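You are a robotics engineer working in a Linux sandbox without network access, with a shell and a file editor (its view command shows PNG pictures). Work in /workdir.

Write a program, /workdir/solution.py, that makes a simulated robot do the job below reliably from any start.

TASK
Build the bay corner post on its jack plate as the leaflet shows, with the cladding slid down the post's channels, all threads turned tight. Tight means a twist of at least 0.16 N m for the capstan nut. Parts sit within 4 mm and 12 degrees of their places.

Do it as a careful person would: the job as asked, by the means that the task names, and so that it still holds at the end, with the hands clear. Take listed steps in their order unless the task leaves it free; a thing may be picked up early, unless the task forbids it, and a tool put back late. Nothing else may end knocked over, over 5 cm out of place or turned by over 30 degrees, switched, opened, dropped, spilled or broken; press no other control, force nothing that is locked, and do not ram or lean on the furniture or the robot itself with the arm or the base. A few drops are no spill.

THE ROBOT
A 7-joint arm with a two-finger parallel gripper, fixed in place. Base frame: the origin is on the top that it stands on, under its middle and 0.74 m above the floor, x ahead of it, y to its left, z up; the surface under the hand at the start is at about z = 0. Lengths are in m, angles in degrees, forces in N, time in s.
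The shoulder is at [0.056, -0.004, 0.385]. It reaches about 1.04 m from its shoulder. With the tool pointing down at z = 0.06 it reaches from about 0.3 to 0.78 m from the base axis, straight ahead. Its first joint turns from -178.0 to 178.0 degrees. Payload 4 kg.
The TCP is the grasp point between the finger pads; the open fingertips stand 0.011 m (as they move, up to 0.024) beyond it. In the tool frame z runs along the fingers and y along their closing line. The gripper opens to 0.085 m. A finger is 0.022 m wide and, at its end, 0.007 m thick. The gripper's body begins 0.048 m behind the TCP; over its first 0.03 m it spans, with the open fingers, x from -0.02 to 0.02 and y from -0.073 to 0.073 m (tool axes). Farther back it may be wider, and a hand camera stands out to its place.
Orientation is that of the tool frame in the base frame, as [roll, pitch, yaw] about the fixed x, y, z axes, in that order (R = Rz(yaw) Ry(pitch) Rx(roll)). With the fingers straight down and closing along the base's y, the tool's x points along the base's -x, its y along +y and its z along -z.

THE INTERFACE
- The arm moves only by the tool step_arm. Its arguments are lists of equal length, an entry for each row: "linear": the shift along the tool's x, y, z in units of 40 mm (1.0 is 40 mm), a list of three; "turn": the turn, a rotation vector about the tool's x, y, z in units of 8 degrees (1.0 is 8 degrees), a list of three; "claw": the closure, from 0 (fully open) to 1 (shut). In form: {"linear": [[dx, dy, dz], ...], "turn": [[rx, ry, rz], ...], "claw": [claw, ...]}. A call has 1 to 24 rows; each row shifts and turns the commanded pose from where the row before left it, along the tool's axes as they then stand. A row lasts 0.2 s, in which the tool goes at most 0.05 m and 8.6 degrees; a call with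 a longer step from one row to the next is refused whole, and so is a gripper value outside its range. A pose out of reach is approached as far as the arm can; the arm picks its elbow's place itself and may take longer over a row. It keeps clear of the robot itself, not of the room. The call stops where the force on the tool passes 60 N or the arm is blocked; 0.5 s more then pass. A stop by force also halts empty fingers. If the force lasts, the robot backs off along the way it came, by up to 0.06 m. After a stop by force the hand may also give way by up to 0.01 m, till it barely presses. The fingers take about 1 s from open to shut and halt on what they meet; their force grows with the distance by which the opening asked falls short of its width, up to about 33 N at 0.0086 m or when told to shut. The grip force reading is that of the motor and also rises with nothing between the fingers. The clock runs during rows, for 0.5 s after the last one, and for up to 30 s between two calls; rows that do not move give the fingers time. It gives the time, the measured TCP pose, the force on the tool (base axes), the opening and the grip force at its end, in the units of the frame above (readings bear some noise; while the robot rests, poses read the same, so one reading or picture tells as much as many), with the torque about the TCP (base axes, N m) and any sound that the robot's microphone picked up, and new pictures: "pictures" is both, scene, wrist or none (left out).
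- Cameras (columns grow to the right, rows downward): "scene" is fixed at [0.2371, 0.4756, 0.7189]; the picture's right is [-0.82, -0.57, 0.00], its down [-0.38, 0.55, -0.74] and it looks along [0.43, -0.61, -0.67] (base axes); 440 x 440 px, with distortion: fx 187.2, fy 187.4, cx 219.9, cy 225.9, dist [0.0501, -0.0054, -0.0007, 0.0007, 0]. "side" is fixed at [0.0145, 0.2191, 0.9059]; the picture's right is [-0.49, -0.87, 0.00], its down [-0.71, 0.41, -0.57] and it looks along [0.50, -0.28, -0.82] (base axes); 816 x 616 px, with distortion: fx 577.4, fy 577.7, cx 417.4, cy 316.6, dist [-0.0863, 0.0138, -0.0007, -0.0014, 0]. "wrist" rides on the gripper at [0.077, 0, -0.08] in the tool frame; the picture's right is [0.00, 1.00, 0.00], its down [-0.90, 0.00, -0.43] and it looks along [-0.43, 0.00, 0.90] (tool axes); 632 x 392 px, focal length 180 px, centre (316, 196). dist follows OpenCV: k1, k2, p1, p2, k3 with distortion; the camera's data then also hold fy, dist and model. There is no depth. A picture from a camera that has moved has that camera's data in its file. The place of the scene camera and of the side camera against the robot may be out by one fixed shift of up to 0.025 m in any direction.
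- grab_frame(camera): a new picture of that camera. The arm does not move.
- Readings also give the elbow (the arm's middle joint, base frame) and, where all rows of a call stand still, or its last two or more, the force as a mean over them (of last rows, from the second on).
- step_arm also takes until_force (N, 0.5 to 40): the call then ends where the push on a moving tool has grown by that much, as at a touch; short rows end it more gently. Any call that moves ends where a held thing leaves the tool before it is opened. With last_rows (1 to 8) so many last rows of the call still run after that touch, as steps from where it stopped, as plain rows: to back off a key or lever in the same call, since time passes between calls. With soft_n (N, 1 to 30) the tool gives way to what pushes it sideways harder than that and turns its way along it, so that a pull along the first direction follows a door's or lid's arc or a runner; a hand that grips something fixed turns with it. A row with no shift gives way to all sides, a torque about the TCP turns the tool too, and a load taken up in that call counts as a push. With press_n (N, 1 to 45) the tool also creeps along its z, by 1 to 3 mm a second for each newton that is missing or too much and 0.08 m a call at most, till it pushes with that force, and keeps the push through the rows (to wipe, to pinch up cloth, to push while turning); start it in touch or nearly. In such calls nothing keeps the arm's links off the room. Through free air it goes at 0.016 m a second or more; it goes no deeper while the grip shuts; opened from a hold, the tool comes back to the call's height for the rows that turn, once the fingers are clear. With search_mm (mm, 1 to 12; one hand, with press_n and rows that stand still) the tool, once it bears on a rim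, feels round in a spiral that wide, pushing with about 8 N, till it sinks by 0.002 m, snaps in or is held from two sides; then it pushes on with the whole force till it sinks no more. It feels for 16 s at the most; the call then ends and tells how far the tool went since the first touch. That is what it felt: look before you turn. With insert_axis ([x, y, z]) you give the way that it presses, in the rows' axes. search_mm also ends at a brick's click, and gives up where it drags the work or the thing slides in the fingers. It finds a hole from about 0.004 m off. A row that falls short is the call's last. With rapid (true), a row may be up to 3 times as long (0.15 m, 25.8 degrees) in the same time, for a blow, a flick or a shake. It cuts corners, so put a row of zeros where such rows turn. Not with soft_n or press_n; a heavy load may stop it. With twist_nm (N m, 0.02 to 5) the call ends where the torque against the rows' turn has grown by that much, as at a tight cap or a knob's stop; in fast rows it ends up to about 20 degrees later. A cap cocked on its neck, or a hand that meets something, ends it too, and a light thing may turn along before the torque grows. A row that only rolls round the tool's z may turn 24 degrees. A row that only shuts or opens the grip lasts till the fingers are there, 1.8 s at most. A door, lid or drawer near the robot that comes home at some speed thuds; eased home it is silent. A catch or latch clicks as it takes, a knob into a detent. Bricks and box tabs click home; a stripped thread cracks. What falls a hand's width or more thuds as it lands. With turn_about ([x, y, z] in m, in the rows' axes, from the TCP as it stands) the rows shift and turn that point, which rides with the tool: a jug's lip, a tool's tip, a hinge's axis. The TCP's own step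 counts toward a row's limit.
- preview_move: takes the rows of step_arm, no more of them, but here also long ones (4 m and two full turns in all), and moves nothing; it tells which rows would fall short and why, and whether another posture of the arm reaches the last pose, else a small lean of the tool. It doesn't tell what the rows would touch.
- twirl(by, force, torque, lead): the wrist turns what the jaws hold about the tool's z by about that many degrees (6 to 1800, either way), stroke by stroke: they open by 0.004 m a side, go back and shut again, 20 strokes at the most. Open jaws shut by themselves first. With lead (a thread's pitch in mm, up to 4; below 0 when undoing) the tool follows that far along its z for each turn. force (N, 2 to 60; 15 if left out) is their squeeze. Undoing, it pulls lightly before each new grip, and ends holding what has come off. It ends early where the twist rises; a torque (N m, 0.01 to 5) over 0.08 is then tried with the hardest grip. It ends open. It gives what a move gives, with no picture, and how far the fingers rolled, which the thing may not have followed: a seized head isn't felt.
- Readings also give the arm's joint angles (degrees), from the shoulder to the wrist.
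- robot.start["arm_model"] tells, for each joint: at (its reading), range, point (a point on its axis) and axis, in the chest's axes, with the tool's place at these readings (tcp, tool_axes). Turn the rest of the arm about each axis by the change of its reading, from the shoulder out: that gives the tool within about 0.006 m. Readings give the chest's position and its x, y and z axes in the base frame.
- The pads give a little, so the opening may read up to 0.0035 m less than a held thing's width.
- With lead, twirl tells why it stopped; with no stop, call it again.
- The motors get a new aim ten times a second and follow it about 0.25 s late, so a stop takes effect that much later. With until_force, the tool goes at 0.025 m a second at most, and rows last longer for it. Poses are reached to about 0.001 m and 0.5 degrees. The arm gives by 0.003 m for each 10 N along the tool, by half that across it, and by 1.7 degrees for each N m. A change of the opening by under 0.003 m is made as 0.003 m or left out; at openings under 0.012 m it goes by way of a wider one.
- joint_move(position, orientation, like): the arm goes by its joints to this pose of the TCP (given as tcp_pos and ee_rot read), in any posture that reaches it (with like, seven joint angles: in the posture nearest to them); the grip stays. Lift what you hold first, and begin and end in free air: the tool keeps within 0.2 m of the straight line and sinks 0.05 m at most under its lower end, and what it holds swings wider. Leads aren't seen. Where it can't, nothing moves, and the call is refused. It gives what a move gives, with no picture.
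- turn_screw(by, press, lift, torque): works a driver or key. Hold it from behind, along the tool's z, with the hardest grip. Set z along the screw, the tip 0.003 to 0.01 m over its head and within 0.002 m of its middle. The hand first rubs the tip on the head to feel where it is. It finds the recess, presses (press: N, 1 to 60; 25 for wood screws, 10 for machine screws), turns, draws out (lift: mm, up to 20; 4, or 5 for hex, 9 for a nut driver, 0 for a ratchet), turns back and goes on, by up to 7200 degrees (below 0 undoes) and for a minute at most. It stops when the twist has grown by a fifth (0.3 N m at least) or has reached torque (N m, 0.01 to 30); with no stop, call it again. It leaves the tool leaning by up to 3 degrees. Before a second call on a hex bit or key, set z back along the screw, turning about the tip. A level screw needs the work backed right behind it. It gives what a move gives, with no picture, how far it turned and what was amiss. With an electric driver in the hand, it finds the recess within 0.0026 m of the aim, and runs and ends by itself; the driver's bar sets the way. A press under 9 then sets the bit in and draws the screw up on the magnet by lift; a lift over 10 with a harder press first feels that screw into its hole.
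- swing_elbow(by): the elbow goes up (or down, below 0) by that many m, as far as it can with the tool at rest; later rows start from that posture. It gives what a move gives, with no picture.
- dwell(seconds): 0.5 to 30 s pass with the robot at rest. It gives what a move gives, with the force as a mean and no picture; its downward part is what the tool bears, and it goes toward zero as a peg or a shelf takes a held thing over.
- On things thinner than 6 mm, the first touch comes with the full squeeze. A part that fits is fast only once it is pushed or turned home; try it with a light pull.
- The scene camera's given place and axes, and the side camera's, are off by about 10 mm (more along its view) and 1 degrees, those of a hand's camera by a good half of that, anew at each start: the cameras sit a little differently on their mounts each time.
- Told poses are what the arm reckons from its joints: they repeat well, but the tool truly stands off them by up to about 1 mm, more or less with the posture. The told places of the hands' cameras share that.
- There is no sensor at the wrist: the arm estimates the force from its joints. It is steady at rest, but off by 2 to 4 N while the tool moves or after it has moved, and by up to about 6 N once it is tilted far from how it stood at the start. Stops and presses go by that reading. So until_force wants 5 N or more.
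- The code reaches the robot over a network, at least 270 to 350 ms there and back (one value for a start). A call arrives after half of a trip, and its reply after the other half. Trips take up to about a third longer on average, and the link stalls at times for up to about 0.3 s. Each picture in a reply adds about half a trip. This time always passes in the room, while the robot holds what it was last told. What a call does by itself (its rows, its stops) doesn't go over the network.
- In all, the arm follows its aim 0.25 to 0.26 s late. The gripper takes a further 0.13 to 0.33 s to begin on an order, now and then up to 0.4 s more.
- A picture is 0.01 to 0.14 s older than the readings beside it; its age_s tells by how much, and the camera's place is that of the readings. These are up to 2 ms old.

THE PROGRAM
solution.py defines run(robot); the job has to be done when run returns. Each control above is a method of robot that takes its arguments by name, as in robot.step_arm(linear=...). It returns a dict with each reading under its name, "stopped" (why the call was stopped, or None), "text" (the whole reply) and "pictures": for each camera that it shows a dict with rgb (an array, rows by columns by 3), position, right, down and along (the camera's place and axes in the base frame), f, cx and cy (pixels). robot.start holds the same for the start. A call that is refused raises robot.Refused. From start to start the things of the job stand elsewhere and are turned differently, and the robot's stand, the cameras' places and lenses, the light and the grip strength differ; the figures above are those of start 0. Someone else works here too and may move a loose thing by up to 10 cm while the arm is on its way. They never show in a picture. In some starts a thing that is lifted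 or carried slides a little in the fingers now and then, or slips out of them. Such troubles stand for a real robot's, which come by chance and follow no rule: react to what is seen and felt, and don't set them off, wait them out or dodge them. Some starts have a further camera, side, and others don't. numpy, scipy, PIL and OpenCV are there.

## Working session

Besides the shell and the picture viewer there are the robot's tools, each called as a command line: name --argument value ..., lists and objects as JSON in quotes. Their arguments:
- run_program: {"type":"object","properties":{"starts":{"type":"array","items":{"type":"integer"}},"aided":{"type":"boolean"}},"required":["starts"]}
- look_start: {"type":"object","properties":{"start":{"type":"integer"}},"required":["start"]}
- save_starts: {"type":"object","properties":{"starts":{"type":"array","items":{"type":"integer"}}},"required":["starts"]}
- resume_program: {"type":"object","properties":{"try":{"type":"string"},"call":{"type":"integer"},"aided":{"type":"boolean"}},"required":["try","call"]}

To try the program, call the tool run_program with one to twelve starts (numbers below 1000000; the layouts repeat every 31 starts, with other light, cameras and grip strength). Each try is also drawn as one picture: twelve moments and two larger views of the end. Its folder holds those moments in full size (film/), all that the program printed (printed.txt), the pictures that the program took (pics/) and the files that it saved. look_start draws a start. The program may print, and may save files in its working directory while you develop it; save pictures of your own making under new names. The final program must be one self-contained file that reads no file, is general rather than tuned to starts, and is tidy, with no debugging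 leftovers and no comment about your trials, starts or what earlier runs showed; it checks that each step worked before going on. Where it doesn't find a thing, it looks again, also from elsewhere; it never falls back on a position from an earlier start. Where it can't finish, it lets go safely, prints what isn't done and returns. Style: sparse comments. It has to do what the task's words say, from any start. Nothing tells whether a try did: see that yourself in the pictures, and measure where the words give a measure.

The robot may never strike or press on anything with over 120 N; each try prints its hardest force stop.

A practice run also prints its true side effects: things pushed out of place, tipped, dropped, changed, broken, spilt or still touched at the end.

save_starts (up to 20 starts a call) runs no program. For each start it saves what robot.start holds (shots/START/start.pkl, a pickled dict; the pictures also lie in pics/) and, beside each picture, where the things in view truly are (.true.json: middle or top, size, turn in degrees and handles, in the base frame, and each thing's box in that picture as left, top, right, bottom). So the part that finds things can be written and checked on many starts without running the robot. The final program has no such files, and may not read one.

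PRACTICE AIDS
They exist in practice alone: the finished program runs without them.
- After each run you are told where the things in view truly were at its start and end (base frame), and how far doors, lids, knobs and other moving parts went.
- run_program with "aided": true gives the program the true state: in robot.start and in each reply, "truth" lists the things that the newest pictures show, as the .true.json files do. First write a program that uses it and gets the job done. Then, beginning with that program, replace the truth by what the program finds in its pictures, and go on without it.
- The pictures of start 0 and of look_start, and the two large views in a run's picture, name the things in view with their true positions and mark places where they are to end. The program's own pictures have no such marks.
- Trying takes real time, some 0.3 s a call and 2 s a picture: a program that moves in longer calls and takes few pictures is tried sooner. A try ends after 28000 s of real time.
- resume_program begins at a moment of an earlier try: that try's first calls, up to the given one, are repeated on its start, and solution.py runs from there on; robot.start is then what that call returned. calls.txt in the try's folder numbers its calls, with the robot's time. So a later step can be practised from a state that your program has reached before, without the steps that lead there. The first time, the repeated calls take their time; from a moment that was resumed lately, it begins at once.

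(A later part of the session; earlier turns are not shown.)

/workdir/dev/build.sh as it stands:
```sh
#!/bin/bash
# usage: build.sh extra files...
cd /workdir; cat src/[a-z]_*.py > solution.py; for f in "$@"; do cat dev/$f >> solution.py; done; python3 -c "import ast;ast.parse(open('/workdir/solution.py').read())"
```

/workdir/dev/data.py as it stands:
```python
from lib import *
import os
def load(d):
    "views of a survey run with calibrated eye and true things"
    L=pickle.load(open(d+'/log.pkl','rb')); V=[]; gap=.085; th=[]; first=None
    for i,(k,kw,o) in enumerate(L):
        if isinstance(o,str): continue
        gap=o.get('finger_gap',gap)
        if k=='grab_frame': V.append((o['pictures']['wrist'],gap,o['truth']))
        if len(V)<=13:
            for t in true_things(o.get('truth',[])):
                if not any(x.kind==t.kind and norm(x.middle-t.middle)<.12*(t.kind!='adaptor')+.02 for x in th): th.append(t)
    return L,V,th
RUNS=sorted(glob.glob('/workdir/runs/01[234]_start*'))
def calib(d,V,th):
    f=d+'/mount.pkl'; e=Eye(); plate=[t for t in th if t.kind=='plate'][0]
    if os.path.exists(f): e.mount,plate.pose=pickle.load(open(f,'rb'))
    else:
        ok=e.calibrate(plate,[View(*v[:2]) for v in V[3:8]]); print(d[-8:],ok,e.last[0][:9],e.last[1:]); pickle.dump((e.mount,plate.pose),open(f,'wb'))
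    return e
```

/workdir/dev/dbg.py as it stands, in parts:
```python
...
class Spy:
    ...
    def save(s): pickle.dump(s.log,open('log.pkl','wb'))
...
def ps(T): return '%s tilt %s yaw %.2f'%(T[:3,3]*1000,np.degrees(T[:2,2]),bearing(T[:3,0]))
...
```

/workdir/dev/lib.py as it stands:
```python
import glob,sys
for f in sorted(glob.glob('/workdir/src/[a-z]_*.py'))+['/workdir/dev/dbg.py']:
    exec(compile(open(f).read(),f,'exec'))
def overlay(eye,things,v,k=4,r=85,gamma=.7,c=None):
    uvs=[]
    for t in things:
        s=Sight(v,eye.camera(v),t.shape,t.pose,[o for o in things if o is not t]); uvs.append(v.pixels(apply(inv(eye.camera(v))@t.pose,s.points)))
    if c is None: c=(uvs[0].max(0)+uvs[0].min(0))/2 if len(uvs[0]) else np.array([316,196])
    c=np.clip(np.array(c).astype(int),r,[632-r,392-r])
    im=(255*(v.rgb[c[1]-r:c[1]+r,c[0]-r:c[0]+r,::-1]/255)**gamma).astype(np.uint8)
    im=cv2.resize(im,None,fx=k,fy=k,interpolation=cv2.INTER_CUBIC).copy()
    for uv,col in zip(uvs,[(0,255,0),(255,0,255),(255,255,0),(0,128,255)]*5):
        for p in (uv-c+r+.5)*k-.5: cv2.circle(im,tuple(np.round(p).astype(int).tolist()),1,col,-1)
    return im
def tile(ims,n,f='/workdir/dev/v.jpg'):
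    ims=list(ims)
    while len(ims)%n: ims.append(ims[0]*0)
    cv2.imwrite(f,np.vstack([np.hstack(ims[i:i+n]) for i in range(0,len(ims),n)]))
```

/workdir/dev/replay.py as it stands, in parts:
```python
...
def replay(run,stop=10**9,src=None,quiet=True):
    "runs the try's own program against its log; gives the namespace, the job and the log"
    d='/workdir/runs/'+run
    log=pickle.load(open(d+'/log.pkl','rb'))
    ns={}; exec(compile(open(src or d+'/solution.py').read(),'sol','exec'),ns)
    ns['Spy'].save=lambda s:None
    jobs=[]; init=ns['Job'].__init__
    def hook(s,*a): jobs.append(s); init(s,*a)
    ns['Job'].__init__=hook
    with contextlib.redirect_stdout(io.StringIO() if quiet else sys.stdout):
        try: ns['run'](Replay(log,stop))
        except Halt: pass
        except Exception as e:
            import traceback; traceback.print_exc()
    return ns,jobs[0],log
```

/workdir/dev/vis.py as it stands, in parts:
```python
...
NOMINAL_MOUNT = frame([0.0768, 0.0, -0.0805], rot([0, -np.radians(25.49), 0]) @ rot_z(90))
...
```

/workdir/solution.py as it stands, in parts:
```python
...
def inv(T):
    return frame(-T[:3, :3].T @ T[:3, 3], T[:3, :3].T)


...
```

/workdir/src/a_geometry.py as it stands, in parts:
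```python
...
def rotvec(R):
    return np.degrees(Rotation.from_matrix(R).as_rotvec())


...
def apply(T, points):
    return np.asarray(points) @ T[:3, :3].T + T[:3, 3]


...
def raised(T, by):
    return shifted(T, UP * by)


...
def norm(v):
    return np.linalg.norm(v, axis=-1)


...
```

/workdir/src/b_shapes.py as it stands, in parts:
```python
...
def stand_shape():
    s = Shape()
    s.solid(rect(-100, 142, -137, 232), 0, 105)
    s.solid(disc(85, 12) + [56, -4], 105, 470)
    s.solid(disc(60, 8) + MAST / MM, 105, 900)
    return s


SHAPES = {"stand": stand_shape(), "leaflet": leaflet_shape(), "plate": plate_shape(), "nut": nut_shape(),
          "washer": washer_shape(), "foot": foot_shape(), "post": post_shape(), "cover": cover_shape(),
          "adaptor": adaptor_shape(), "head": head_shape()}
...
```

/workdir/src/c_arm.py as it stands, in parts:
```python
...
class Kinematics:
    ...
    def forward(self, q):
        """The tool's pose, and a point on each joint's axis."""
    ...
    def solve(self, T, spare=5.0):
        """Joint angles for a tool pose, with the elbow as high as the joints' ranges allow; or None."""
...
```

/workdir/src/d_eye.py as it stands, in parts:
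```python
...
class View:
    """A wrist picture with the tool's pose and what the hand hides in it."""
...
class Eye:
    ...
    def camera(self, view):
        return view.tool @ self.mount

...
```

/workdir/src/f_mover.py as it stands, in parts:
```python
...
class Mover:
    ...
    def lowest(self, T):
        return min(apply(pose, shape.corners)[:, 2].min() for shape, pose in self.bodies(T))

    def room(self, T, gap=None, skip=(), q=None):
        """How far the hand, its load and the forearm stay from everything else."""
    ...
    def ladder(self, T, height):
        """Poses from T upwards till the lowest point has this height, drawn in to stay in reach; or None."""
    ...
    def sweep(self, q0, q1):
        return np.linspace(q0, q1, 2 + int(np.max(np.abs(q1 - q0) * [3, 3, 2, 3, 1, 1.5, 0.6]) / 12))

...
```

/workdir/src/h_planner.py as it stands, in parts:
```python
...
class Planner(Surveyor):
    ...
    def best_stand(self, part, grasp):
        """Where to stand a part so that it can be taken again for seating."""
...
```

View /workdir/dev/v.jpg

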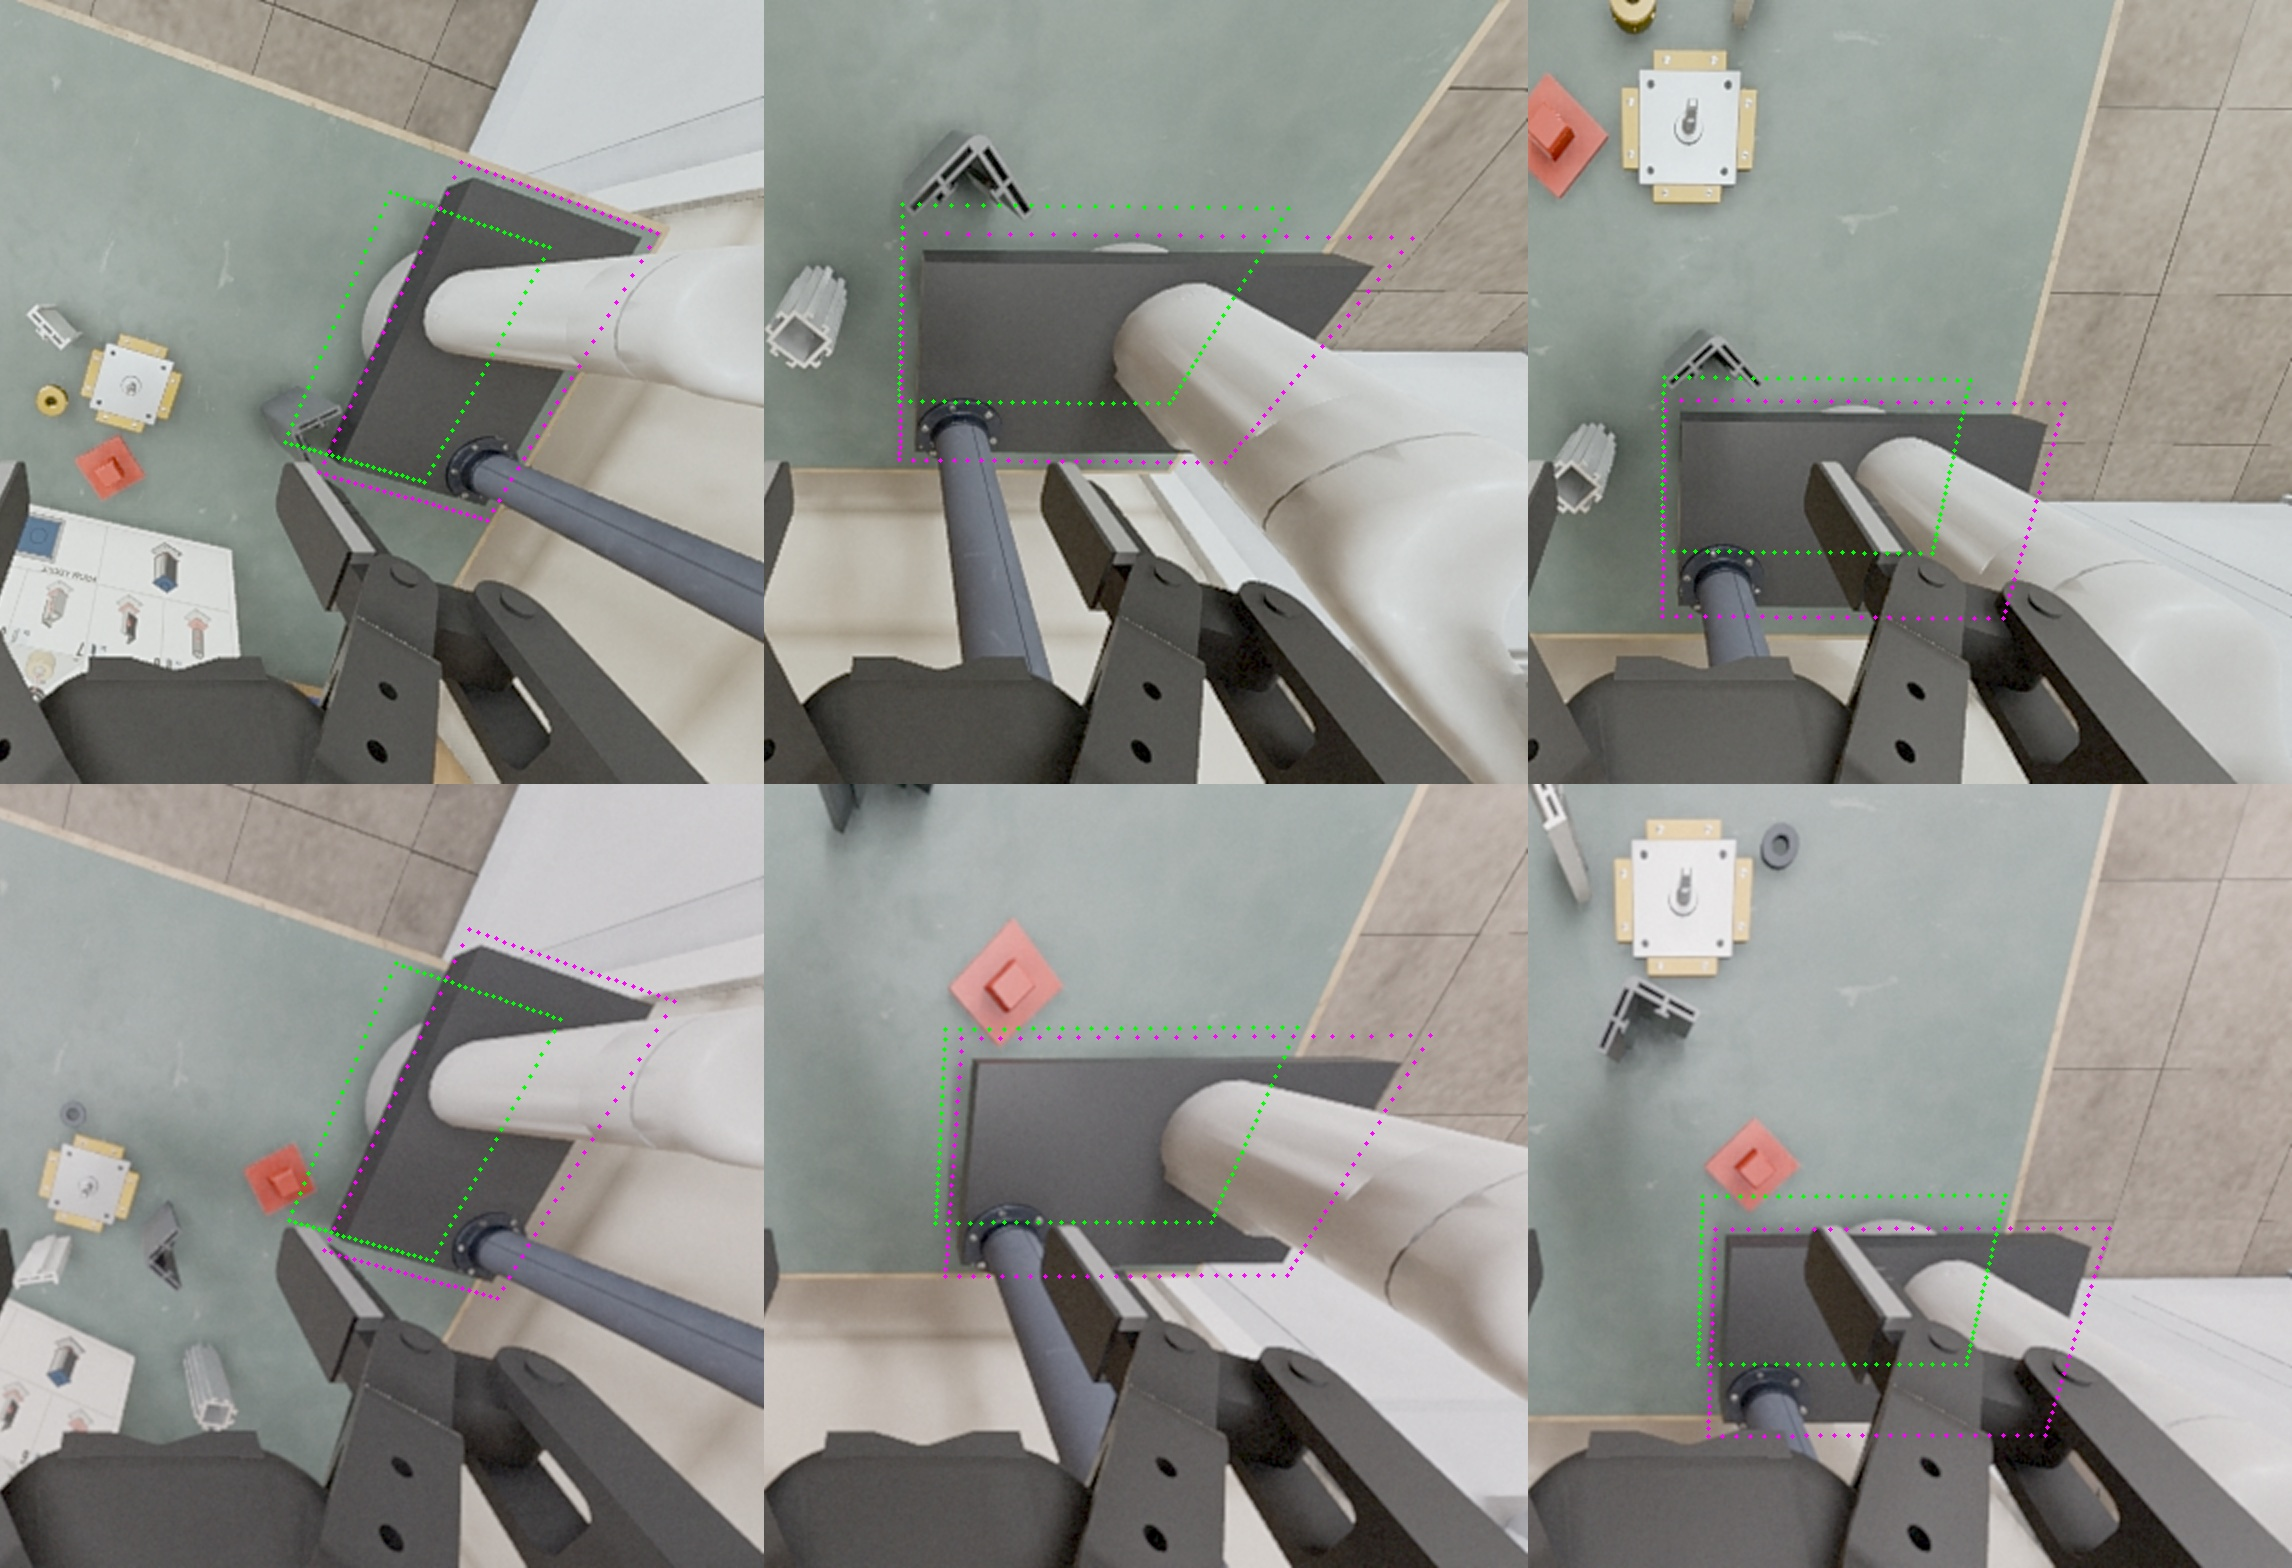

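```bash
cd /workdir/dev; cat > t25.py <<'E'
from data import *
def tri(d,obs):
    d='/workdir/runs/'+d; L,V,th=load(d); e=calib(d,V,th)
    for name,o in obs.items():
        A=np.zeros((3,3)); b=np.zeros(3)
        for k,(x,y) in o.items():
            v=View(*V[(0,8,9)[k]][:2]); C=e.camera(v); uv=(np.array([x-764*k+500,y%784])-.5)/2
            r=C[:3,:3]@np.r_[(uv-v.centre)/v.f,1]; r/=norm(r); M=np.eye(3)-np.outer(r,r); A+=M; b+=M@C[:3,3]
        print(name,np.linalg.solve(A,b)*1000)
tri('013_start12',{'fr top':{0:(473,178),1:(1374,267),2:(2047,425)},'fr bot':{0:(447,187),1:(1337,254),2:(2013,414)},'fl top':{0:(342,462),1:(921,262),2:(1683,421)},'fl bot':{0:(329,458),1:(924,251),2:(1681,412)},'bl':{1:(917,451),2:(1680,606)}})
tri('013_start19',{'fr top':{0:(481,946),1:(1401,1063),2:(2090,1246)},'fr bot':{0:(453,956),2:(2054,1234)},'fl top':{0:(345,1235),1:(974,1062),2:(1729,1246)},'bl':{1:(962,1262),2:(1724,1422)}})
E
python3 t25.py
```

```text
fr top [ 120.3  -128.27  103.37]
fr bot [ 120.92 -128.24   71.74]
fl top [117.98 214.82  98.41]
fl bot [123.74 215.44  84.56]
bl [-100.91  211.56   90.98]
fr top [ 121.43 -127.91  103.15]
fr bot [ 120.35 -129.98   68.06]
fl top [117.49 213.63  88.6 ]
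bl [-79.05 215.49 107.1 ]
```

```bash
cd /workdir; sed -i 's/rect(-100, 142, -137, 232)/rect(-100, 123, -131, 218)/' src/b_shapes.py
cat > dev/trace.py <<'E'

_run=run; _print=print
def _log(*a): _print(*a,file=_F)
def _wrap(cls,name,fmt):
    f=getattr(cls,name)
    def g(s,*a,**k):
        try: r=f(s,*a,**k)
        except Exception as e:
            _log('#%d'%_R.n,name,'RAISED',repr(e)); raise
        t=fmt(s,r,*a,**k)
        if t is not None: _log('#%d'%_R.n,name,t)
        return r
    setattr(cls,name,g)
def _rel(s,T): return ps(inv(s.bench)@T)
def _plan(s,r,p): return p.kind+(' none' if not r else ' lean %d w %d play %d goal %s'%(r[1].lean,r[1].width*1000,r[2]*1000,r[3] if np.ndim(r[3])==0 else _rel(s,r[3])))
def _arm(s): o=s.arm.reply; return 't %.0f z %.1f F %s gap %.1f stop %s'%(o['time'],o['tcp_pos'][2]*1000,o['wrist_force'],o['finger_gap']*1000,s.arm.stopped)
_wrap(Eye,'calibrate',lambda s,r,*a:'%s %s'%(r,ps(inv(NOMINAL_MOUNT)@s.mount)))
_wrap(Eye,'fit',lambda s,r,shape,pose,views,sigma,*a,**k:None if sigma[0] not in (1.5,2) else '   %s q%.2f d %s %s'%([n for n in SHAPES if SHAPES[n] is shape][0],r[1],(apply(r[0],shape.middle)-apply(pose,shape.middle))*1000,rotvec(r[0][:3,:3]@pose[:3,:3].T)))
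_wrap(Job,'find_leaflet',lambda s,r,v:'%d views %s'%(len(v),_rel(s,s.fixed[2].pose)))
_wrap(Job,'candidates',lambda s,r,k,c,l,n:'%s %s %s'%(k,np.array([m for m,_ in r[:4]]),_rel(s,r[0][1])))
_wrap(Job,'inspect',lambda s,r,k,p:'%s %.2f %s'%(k,r[0],r[1] is not None and _rel(s,r[1])))
_j=judge
def judge(*a,**k):
    global _M
    r=_j(*a,**k); _M=r[0]; return r
_wrap(Job,'confirm',lambda s,r,p,v,*a:None if r and _M>.5 else '  %s %s m%.2f'%(p.kind,r,_M))
_wrap(Job,'plan_seating',_plan); _wrap(Job,'plan_shifting',_plan)
_wrap(Job,'pick',lambda s,r,p,*a:p.kind+' '+_arm(s))
_wrap(Job,'lower',lambda s,r,T,f,*a:None if f==10 and r else '  %d %s'%(f,_arm(s)))
_wrap(Job,'insert',lambda s,r,p,t:'%s %s %s'%(p.kind,r,_rel(s,p.pose)))
_wrap(Job,'screw',lambda s,r,p:_rel(s,p.pose)+' '+_arm(s))
_wrap(Job,'is_seated',lambda s,r,p,t:'%s %s %s'%(p.kind,r,_rel(s,p.pose)))
_wrap(Job,'stand',lambda s,r,p,*a:p.kind)
_wrap(Job,'refind',lambda s,r,p:p.kind+' '+_rel(s,p.pose))
def print(*a,**k): _log('PRINT',*a); _print('#%d'%_R.n,*a,**k)
def run(robot):
    global _F,_R
    _F=open('dbg.txt','w',buffering=1); _R=Spy(robot)
    try: _run(_R)
    except Exception:
        import traceback; _log(traceback.format_exc()); raise
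    finally: _R.save()
E
dev/build.sh dbg.py trace.py; cd dev; python3 t22.py 0 | grep -E "^(12|10|6) "
```

```text
6 nut 0, was 0, foo 30, pos 0, cov SHIFT(l19 w10) 0, ada 0, ada 0, hea 0 1s
10 nut!blocked 0, was 0, foo 0, pos 0, cov 0, ada 0, ada 0, hea 10 2s
12 nut 0, was 0, foo 0, pos 0, cov 10, ada 0, ada 20, hea 0 0s
```

run_program --starts '[16,24,25,0]'

```text
start 16: the program ran to its end; ended at 761 s after 305 calls; force stops 0; side effects: none; picture: runs/014_start16/film.png
truly, at the start (base frame, m): thrust washer middle [0.567, 0.149, 0.004], turned 171.0 degrees; post foot middle [0.495, 0.291, 0.015], turned 60.0 degrees; corner post middle [0.728, 0.107, 0.055], turned 176.0 degrees; frame adaptor middle [0.501, -0.122, 0.055], turned -92.0 degrees; frame adaptor middle [0.44, -0.247, 0.055], turned 20.0 degrees; corner cover middle [0.689, 0.002, 0.055], turned 97.0 degrees; post head middle [0.328, -0.021, 0.02], turned -173.0 degrees; capstan nut middle [0.616, 0.108, 0.009], turned 50.0 degrees; leaflet middle [0.717, -0.209, 0.133], turned -136.0 degrees; jack plate middle [0.502, 0.064, 0.03], turned -135.0 degrees
truly, at the end (base frame, m): thrust washer middle [0.503, 0.064, 0.036], turned 147.0 degrees; post foot middle [0.502, 0.064, 0.055], turned 45.0 degrees; corner post middle [0.502, 0.065, 0.101], turned 135.0 degrees; frame adaptor middle [0.479, 0.042, 0.101], turned -136.0 degrees; frame adaptor middle [0.525, 0.043, 0.101], turned -45.0 degrees; corner cover middle [0.503, 0.072, 0.101], turned 45.0 degrees; post head middle [0.503, 0.065, 0.158], turned -136.0 degrees; capstan nut middle [0.502, 0.064, 0.023], turned -99.0 degrees; jack plate middle [0.502, 0.064, 0.03], turned -136.0 degrees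; leaflet middle [0.717, -0.209, 0.133], turned -136.0 degrees
#104 the foot slipped out of the fingers; looking for it
#303 The post is built.

start 24: the program ran to its end; ended at 808 s after 307 calls; force stops 0; side effects: none; picture: runs/014_start24/film.png
truly, at the start (base frame, m): thrust washer middle [0.395, 0.086, 0.004], turned -138.0 degrees; post foot middle [0.194, 0.278, 0.015], turned -14.0 degrees; corner post middle [0.306, 0.44, 0.055], turned -13.0 degrees; frame adaptor middle [0.435, 0.383, 0.055], turned -71.0 degrees; frame adaptor middle [0.413, 0.002, 0.055], turned -163.0 degrees; corner cover middle [0.442, 0.531, 0.055], turned -114.0 degrees; post head middle [0.357, -0.174, 0.02], turned -157.0 degrees; capstan nut middle [0.288, 0.15, 0.009], turned -110.0 degrees; jack plate middle [0.31, 0.3, 0.03], turned -90.0 degrees
truly, at the end (base frame, m): thrust washer middle [0.31, 0.299, 0.036], turned -86.0 degrees; post foot middle [0.31, 0.3, 0.055], turned 0.0 degrees; corner post middle [0.311, 0.3, 0.101], turned 0.0 degrees; frame adaptor middle [0.31, 0.268, 0.101], turned -90.0 degrees; frame adaptor middle [0.343, 0.3, 0.101], turned 0.0 degrees; corner cover middle [0.305, 0.305, 0.101], turned 90.0 degrees; post head middle [0.311, 0.301, 0.158], turned -90.0 degrees; capstan nut middle [0.31, 0.3, 0.023], turned -80.0 degrees; jack plate middle [0.31, 0.3, 0.03], turned -91.0 degrees; leaflet middle [0.647, 0.363, 0.133], turned -84.0 degrees
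#71 the washer slipped out of the fingers; looking for it
#184 the cover slipped out of the fingers; looking for it
#305 The post is built.

start 25: the program ran to its end; ended at 716 s after 277 calls; force stops 0; side effects: none; picture: runs/014_start25/film.png
truly, at the start (base frame, m): thrust washer middle [0.661, -0.017, 0.004], turned 140.0 degrees; post foot middle [0.635, 0.198, 0.015], turned -9.0 degrees; corner post middle [0.751, 0.236, 0.055], turned 72.0 degrees; frame adaptor middle [0.339, -0.086, 0.055], turned 63.0 degrees; frame adaptor middle [0.578, -0.069, 0.055], turned 134.0 degrees; corner cover middle [0.678, 0.076, 0.055], turned 117.0 degrees; post head middle [0.285, -0.163, 0.02], turned 97.0 degrees; capstan nut middle [0.512, -0.232, 0.009], turned 17.0 degrees; jack plate middle [0.502, 0.064, 0.03], turned -135.0 degrees
truly, at the end (base frame, m): thrust washer middle [0.503, 0.063, 0.036], turned 112.0 degrees; post foot middle [0.502, 0.064, 0.055], turned -44.0 degrees; corner post middle [0.503, 0.064, 0.101], turned 136.0 degrees; frame adaptor middle [0.526, 0.042, 0.101], turned -44.0 degrees; frame adaptor middle [0.48, 0.041, 0.101], turned -134.0 degrees; corner cover middle [0.503, 0.072, 0.101], turned 46.0 degrees; post head middle [0.504, 0.064, 0.158], turned 136.0 degrees; capstan nut middle [0.502, 0.064, 0.023], turned 89.0 degrees; jack plate middle [0.502, 0.064, 0.03], turned -136.0 degrees; leaflet middle [0.833, -0.116, 0.133], turned -134.0 degrees
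#33 the nut has moved; looking for it
#275 The post is built.

start 0: the program ran to its end; ended at 869 s after 320 calls; force stops 0; side effects: bay adaptor1 is still touched; picture: runs/014_start0/film.png
truly, at the start (base frame, m): thrust washer middle [0.58, -0.137, 0.004], turned 87.0 degrees; post foot middle [0.387, 0.071, 0.015], turned -31.0 degrees; corner post middle [0.42, 0.185, 0.055], turned 130.0 degrees; frame adaptor middle [0.584, 0.059, 0.055], turned 53.0 degrees; frame adaptor middle [0.672, -0.426, 0.055], turned -35.0 degrees; corner cover middle [0.222, 0.182, 0.055], turned -127.0 degrees; post head middle [0.629, -0.285, 0.02], turned 28.0 degrees; capstan nut middle [0.381, -0.214, 0.009], turned 77.0 degrees; jack plate middle [0.502, -0.064, 0.03], turned -45.0 degrees
truly, at the end (base frame, m): thrust washer middle [0.501, -0.064, 0.036], turned -128.0 degrees; post foot middle [0.502, -0.063, 0.055], turned -45.0 degrees; corner post middle [0.503, -0.063, 0.101], turned 45.0 degrees; frame adaptor middle [0.526, -0.041, 0.101], turned 45.0 degrees; frame adaptor middle [0.591, -0.464, 0.011], turned -54.0 degrees; corner cover middle [0.495, -0.063, 0.101], turned 135.0 degrees; post head middle [0.629, -0.285, 0.02], turned 28.0 degrees; capstan nut middle [0.502, -0.064, 0.023], turned 91.0 degrees; jack plate middle [0.502, -0.064, 0.03], turned -46.0 degrees
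#42 the nut slipped out of the fingers; looking for it
#104 the washer slipped out of the fingers; looking for it
#157 the foot has moved; looking for it
#289 the adaptor slipped out of the fingers; looking for it
#320 Stopped: there is no free way for the arm. Not fitted: adaptor, head
#320 Could not withdraw: there is no free way for the arm
```

View /workdir/runs/014_start16/film.png

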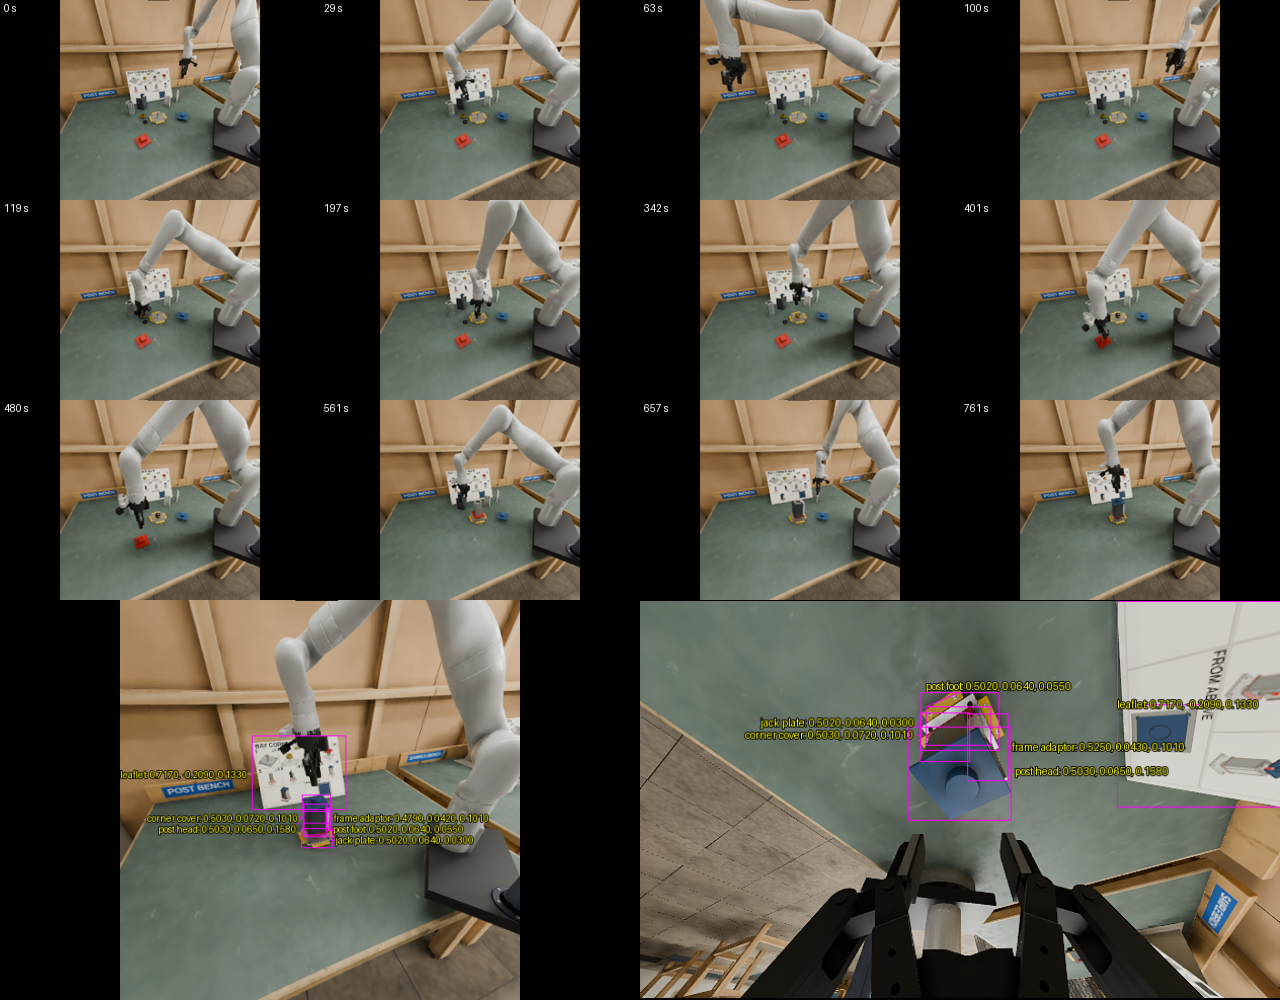

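```bash
cd /workdir/runs; cut -c1-130 014_start16/dbg.txt | sed 's/  */ /g' | grep -v candidates | head -90; echo; tail -32 014_start0/dbg.txt | cut -c1-170 | sed 's/  */ /g'
```

```text
#9 find_leaflet 3 views [ 41.44 246.29 -1.85] tilt [-0.14 -0.11] yaw -0.51
#19 calibrate True [-2.51 -4.14 -4.88] tilt [ 0.39 -0.09] yaw 0.77
#19 find_leaflet 8 views [ 38.13 248.63 1.47] tilt [0.03 0.08] yaw -0.81
#29 plan_seating nut lean 0 w 44 play 16 goal 210
#42 pick nut t 119 z 26.2 F [2.9, -1.5, -0.4] gap 43.5 stop None
#46 fit nut q0.72 d [-0.05 -0.29 0.12] [ 0.15 -0.04 0. ]
#46 fit plate q0.86 d [-0.13 -0.27 -0.61] [-0.01 -0. 0.01]
#52 fit nut q0.73 d [-0.7 -0.15 -0.82] [-0.13 0.16 0. ]
#52 fit plate q0.87 d [ 0.14 -0.21 -0.45] [-0. -0. -0.05]
#54 lower 8 t 142 z 51.9 F [-0.8, -0.8, 2.3] gap 43.5 stop stopped in row 8: the force on the tool changed by as much as was ask
#55 fit nut q0.75 d [0.82 0.39 1.35] [ 0.27 -0.74 -0.01]
#55 insert nut True [ 1.19 -0.97 25.3 ] tilt [ 0.74 -0.05] yaw -150.00
#60 screw [ 1.19 -0.97 13.3 ] tilt [ 0.74 -0.05] yaw -150.00 t 336 z 39.9 F [3.6, -1.2, 1.0] gap 64.0 stop the twist at the wrist 
#63 fit nut q0.72 d [ 0.41 -0.04 0.2 ] [-0.26 0.23 -0.01]
#63 is_seated nut True [-0.44 0.76 13.5 ] tilt [ 0.39 -0.07] yaw -150.01
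#63 plan_seating washer lean 0 w 36 play 16 goal 330
#73 pick washer t 361 z 26.0 F [0.4, -2.5, 3.0] gap 35.5 stop None
#77 fit washer q0.67 d [-0.08 -0.37 0.04] [-0.59 -0.28 0. ]
#77 fit plate q0.83 d [-0.14 -0.11 -0.17] [-0.01 -0. -0.04]
#82 fit washer q0.65 d [-0.18 0.04 -0.67] [-0.77 -0.68 -0.01]
#82 fit plate q0.84 d [ 0.29 0.21 -0.01] [ 0. -0. -0.03]
#84 lower 8 t 376 z 58.5 F [-0.8, -2.6, 5.0] gap 35.2 stop None
#85 fit washer q0.56 d [0.66 0.26 0.99] [ 0.78 0.69 -0. ]
#85 insert washer True [ 0.02 -0.37 31.22] tilt [-0.02 0.88] yaw -30.31
#89 fit washer q0.77 d [-1.54 -0.26 -3.05] [-0.01 -0.07 0. ]
#91 fit washer q0.61 d [ 0.4 -0.42 0.23] [ 0.09 -0.16 0. ]
#91 is_seated washer True [-0.19 0.62 32.23] tilt [ 0.17 -0.05] yaw -30.11
#91 plan_seating foot lean 0 w 33 play 16 goal 0
#103 pick foot t 410 z 29.8 F [1.2, -4.0, 0.6] gap 32.8 stop None
#104 insert RAISED Lost('the foot slipped out of the fingers')
PRINT the foot slipped out of the fingers; looking for it
#122 inspect foot 0.81 [-163.24 -168.39 0.21] tilt [0. 0.02] yaw -177.21
#122 refind foot [-163.24 -168.39 0.21] tilt [0. 0.02] yaw -177.21
#122 plan_seating foot lean 0 w 33 play 16 goal 180
#131 pick foot t 489 z 30.6 F [1.4, -1.9, 5.0] gap 32.8 stop None
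#135 fit foot q0.70 d [-0.34 0.27 -0.14] [ 0.04 -0. 0.16]
#135 fit plate q0.78 d [-0.01 0.28 -0.08] [0. 0. 0.2]
#137 fit foot q0.74 d [-0.03 -0.01 0.51] [-0.18 0.15 0.05]
#137 fit plate q0.76 d [-0.27 0.04 -0.28] [ 0. -0. -0.22]
#139 lower 8 t 500 z 70.4 F [2.6, -2.2, 5.0] gap 32.8 stop None
#140 fit foot q0.70 d [ 0.11 -0.24 -0.15] [ 0.16 -0.25 0.06]
#140 insert foot True [ 1.23 0.62 39.57] tilt [ 0.18 -0.13] yaw 179.92
#144 fit foot q0.75 d [-0.24 -0.08 -1.03] [-0.57 -0.09 0.05]
#144 is_seated foot True [ 1.54 0.63 38.55] tilt [-0.16 -0.59] yaw 179.97
#144 plan_seating post lean 0 w 54 play 16 goal 0
#155 pick post t 523 z 98.9 F [1.1, -0.7, 0.0] gap 54.1 stop None
#159 fit post q0.84 d [0.41 0.85 0.52] [ 0.1 -0.03 -0.04]
#159 fit foot q0.72 d [ 0.86 0.77 -0.07] [ 0. -0. -0.16]
#165 fit post q0.84 d [ 0.14 -0.29 -0.25] [-0.01 -0.05 0.01]
#165 fit foot q0.71 d [ 1.21 0.48 -0.05] [ 0. -0. -0.19]
#167 lower 8 t 542 z 145.2 F [-0.2, -2.2, -1.6] gap 54.1 stop stopped in row 7: the force on the tool changed by as much as was 
#168 fit post q0.87 d [0.26 0.33 0.28] [-0.05 0.06 -0.01]
#168 insert post True [-0.03 -0.53 45.58] tilt [0.07 0.03] yaw -0.46
#171 fit post q0.83 d [ 0.09 0.14 -0.24] [ 0.11 -0.15 0.03]
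#171 is_seated post True [-0.36 -0.55 45.34] tilt [0.26 0. ] yaw -0.43
#171 plan_seating cover lean 0 w 64 play 16 goal 180
#185 pick cover t 565 z 100.4 F [2.9, -2.6, 0.5] gap 64.3 stop None
#188 fit cover q0.81 d [ 0.35 -0.07 0.05] [ 0.17 0. -0.01]
#188 fit post q0.80 d [-0.13 -0.29 -0.07] [-0.01 -0.01 0.05]
#193 fit cover q0.82 d [-0.44 1.3 -0.94] [ 0.09 -0.07 -0. ]
#193 fit post q0.77 d [0.09 0.23 0.04] [-0.01 -0.02 -0.06]
#199 lower 8 t 588 z 146.3 F [0.6, -3.4, 2.0] gap 64.3 stop stopped in row 24: the force on the tool changed by as much as was a
#200 fit cover q0.76 d [ 0.26 -0.99 0.61] [-0.32 0.11 -0.13]
#200 insert cover True [-1.57 -1.11 44.79] tilt [-0.47 -0.37] yaw 179.37
#203 fit cover q0.80 d [ 0.11 -0.59 -0.1 ] [-0.15 -0.18 -0.42]
#203 is_seated cover True [-1.71 -0.88 44.92] tilt [ 0.02 -0.23] yaw 179.14
#203 plan_seating adaptor lean 0 w 54 play 16 goal 0
#217 pick adaptor t 618 z 103.6 F [2.0, -2.8, 0.9] gap 54.1 stop None
#220 fit adaptor q0.79 d [ 0.09 -0.41 -0.94] [ 0.24 -0.21 0.38]
#220 fit post q0.79 d [ 0.08 -0.47 -0.09] [ 0. -0. -0.19]
#222 fit adaptor q0.77 d [-0.07 0.14 0.07] [-0.01 0.01 0.1 ]
#222 fit post q0.85 d [-0.07 -0.02 -0.01] [ 0.01 -0. -0.08]
#224 lower 8 t 634 z 149.4 F [-0.2, -4.2, 2.6] gap 54.1 stop stopped in row 24: the force on the tool changed by as much as was 
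#225 fit adaptor q0.86 d [-0.87 -0.96 -1.1 ] [-0.1 -0.17 0.06]
#225 insert adaptor True [-0.04 -0.18 45.37] tilt [ 0.16 -0.23] yaw -0.29
#228 fit adaptor q0.86 d [ 0.4 -0.13 0.24] [-0.12 -0.07 -0.09]
#228 is_seated adaptor True [ 0.23 0.06 45.22] tilt [-0.03 -0.13] yaw -0.80
#228 plan_seating adaptor lean 0 w 54 play 16 goal 90
#242 pick adaptor t 663 z 103.5 F [1.8, -2.3, -0.3] gap 54.1 stop None
#245 fit adaptor q0.61 d [-0.07 0.38 -0.29] [ 0.14 -0.06 -0.43]
#245 fit post q0.85 d [ 0.05 -0.17 -0.04] [0. 0. 0.33]
#247 fit adaptor q0.59 d [ 0.01 0.23 -0.18] [ 0.11 -0.01 0.04]
#247 fit post q0.85 d [ 0.12 0.14 -0.03] [ 0. 0. -0.18]
#253 lower 8 t 688 z 266.0 F [1.1, -1.5, 2.6] gap 54.1 stop stopped in row 3: the force on the tool changed by as much as was as
#254 fit adaptor q0.58 d [-0.06 -0.12 -0.58] [-0.13 -0.08 -0.12]
#255 lower 12 t 690 z 264.4 F [-0.5, -1.7, 0.3] gap 54.1 stop stopped in row 4: the force on the tool changed by as much as was 
#256 fit adaptor q0.81 d [ 2.81 -2.43 -2.61] [-1.27 -1.26 0.47]
#258 fit adaptor q0.84 d [-0.45 -0.19 -0.18] [ 0.05 0.03 -0.08]
#258 fit post q0.85 d [-0.01 -0.09 0.09] [-0. -0. 0.49]
#264 fit adaptor q0.83 d [-0.62 0.61 1.42] [-0.05 -0.02 -0.06]

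#241 fit post q0.76 d [-0.22 0.03 -0.03] [-0.01 -0.01 -0.2 ]
#243 lower 8 t 717 z 146.4 F [-1.8, -3.0, 2.9] gap 64.4 stop stopped in row 24: the force on the tool changed by as much as was asked; the commanded pose now lies on th
#244 fit cover q0.69 d [ 0.22 -0.12 -0.12] [-0.31 -0.19 0.26]
#244 insert cover True [-0.94 -0.22 45.65] tilt [-0.49 0.12] yaw -179.96
#247 fit cover q0.75 d [-0.64 0.46 -0.27] [ 0.43 0.31 -0.1 ]
#247 is_seated cover True [-0.79 -0.27 45.34] tilt [0.03 0.04] yaw 179.94
#247 plan_seating adaptor lean 0 w 54 play 16 goal 90
#260 pick adaptor t 742 z 103.9 F [-1.7, -0.5, -1.9] gap 54.0 stop None
#263 fit adaptor q0.85 d [ 0.49 0.08 -0.8 ] [-0.16 0.07 -0.27]
#263 fit post q0.86 d [-0.18 -0.22 -0.18] [-0. 0. 0.39]
#269 fit adaptor q0.84 d [-1.32 -0.51 1.41] [-0. 0.06 -0.11]
#269 fit post q0.84 d [-0.14 0.1 -0.01] [-0. -0. -0.11]
#271 lower 8 t 760 z 149.8 F [0.6, -1.7, 2.5] gap 54.0 stop stopped in row 24: the force on the tool changed by as much as was asked; the commanded pose now lies on the
#272 fit adaptor q0.83 d [ 1.6 0.71 -1.92] [ 0.31 -0.02 0.35]
#272 insert adaptor True [-0.08 2.44 45.43] tilt [ 0.2 -0.39] yaw 90.14
#275 fit adaptor q0.90 d [-0.18 -0.42 0.62] [0.06 0.02 0.31]
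#275 is_seated adaptor True [ 0.2 2.11 45.6 ] tilt [ 0.06 -0.03] yaw 90.15
#275 plan_seating adaptor lean 20 w 54 play 16 goal 0
#288 pick adaptor t 781 z 104.1 F [0.1, -0.2, 0.3] gap 54.0 stop None
#289 insert RAISED Lost('the adaptor slipped out of the fingers')
PRINT the adaptor slipped out of the fingers; looking for it
#299 candidates adaptor [0.8 0.65 0.58 0.48] [ 347.32 -274.79 -19.99] tilt [-1.39 57.28] yaw 55.75
#307 candidates adaptor [0.88 0.7 0.6 0.53] [ 347.04 -274.76 -20.1 ] tilt [-1.3 57.28] yaw -33.85
#307 inspect adaptor 0.88 [ 347.04 -274.76 -20.1 ] tilt [-1.3 57.28] yaw -33.85
#307 refind adaptor [ 347.04 -274.76 -20.1 ] tilt [-1.3 57.28] yaw -33.85
#307 plan_seating adaptor none
#307 plan_shifting adaptor lean 59 w 54 play 16 goal [ 140.7 -205.93 0. ] tilt [0. 0.] yaw -154.99
#320 pick adaptor t 869 z 32.9 F [-1.0, 1.7, 4.1] gap 54.0 stop None
#320 stand RAISED Trouble('there is no free way for the arm')
PRINT Stopped: there is no free way for the arm. Not fitted: adaptor, head
#320 stand RAISED Trouble('there is no free way for the arm')
PRINT Could not withdraw: there is no free way for the arm
```

```bash
cd /workdir/dev; cat > t26.py <<'E'
from lib import *
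L=pickle.load(open('/workdir/runs/'+sys.argv[1]+'/log.pkl','rb'))
for i in range(int(sys.argv[2]),int(sys.argv[3])):
    k,kw,o=L[i]
    if isinstance(o,str): print(i,k,o); continue
    R=Rotation.from_euler('xyz',o['ee_rot'],degrees=True).as_matrix()
    c=R@np.sum(kw['linear'],0)*40 if 'linear' in kw else ''
    print(i,k[:4],len(kw.get('claw',[])) or '',c,'t %.1f'%o['time'],np.array(o['tcp_pos'])*1000,o['ee_rot'],'F',o['wrist_force'],'g',o['finger_gap'],(o['stopped'] or '')[:40])
E
python3 t26.py 014_start16 186 200; python3 t26.py 014_start16 245 266
```

```text
186 step 8 [ -0.11  -0.31 146.51] t 567.2 [665.8  -0.1 246.1] [-179.9, -0.2, 6.9] F [2.7, -0.9, -1.5] g 0.0643 
187 join   t 571.4 [486.3  87.9 281.3] [-179.7, -0.1, -45.5] F [3.7, -3.1, -2.4] g 0.0643 Traceback (most recent call last):
  File "/workdir/dev/t26.py", line 6, in <module>
    R=Rotation.from_euler('xyz',o['ee_rot'],degrees=True).as_matrix()
                                ~^^^^^^^^^^
KeyError: 'ee_rot'
Traceback (most recent call last):
  File "/workdir/dev/t26.py", line 6, in <module>
    R=Rotation.from_euler('xyz',o['ee_rot'],degrees=True).as_matrix()
                                ~^^^^^^^^^^
KeyError: 'ee_rot'
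```

```bash
cd /workdir/dev; sed -i "s/    ns\['Spy'\].save=lambda s:None/    ns['Spy'].save=lambda s:None; os.makedirs('\/tmp\/rp',exist_ok=True); os.chdir('\/tmp\/rp')/" replay.py; cat > t27.py <<'E'
from replay import *
ns,j,log=replay('014_start0'); globals().update(ns)
pickle.dump(([(t.kind,t.pose) for t in j.fixed+j.loose+j.built],j.arm.aim,j.arm.joints,j.grip),open('/tmp/s0.pkl','wb'))
p=j.held; pose=j.best_stand(p,Grasp(inv(j.grip),j.width,0,False))[1]
T=raised(pose,.145)@inv(j.grip); print(j.arm.joints,j.kin.solve(j.arm.aim),j.kin.solve(T))
for h in j.overhead+np.arange(0.005,0.3,0.06):
    up,down=j.ladder(j.arm.aim,h),j.ladder(T,h)
    if up is None or down is None: print(h,up is None,down is None); continue
    a,b=j.kin.solve(up[-1]),j.kin.solve(down[-1])
    P=[(j.kin.forward(q)[0],q) for q in j.sweep(a,b)]
    print(h,a,b,min(j.lowest(x) for x,q in P),min(j.room(x,q=q) for x,q in P))
E
time python3 t27.py
```

```text
#320 [-51.   82.6   2.5  28.7 -23.3  72.7 -74.3] [-51.43  82.9   -0.    28.3  -20.75  72.71 -75.39] NoneTraceback (most recent call last):
  File "/workdir/dev/t27.py", line 10, in <module>
    P=[(j.kin.forward(q)[0],q) for q in j.sweep(a,b)]
                                        ~~~~~~~^^^^^
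  File "sol", line 863, in sweep
TypeError: unsupported operand type(s) for -: 'NoneType' and 'float'

real	0m44.964s
user	0m52.803s
sys	0m0.910s
```

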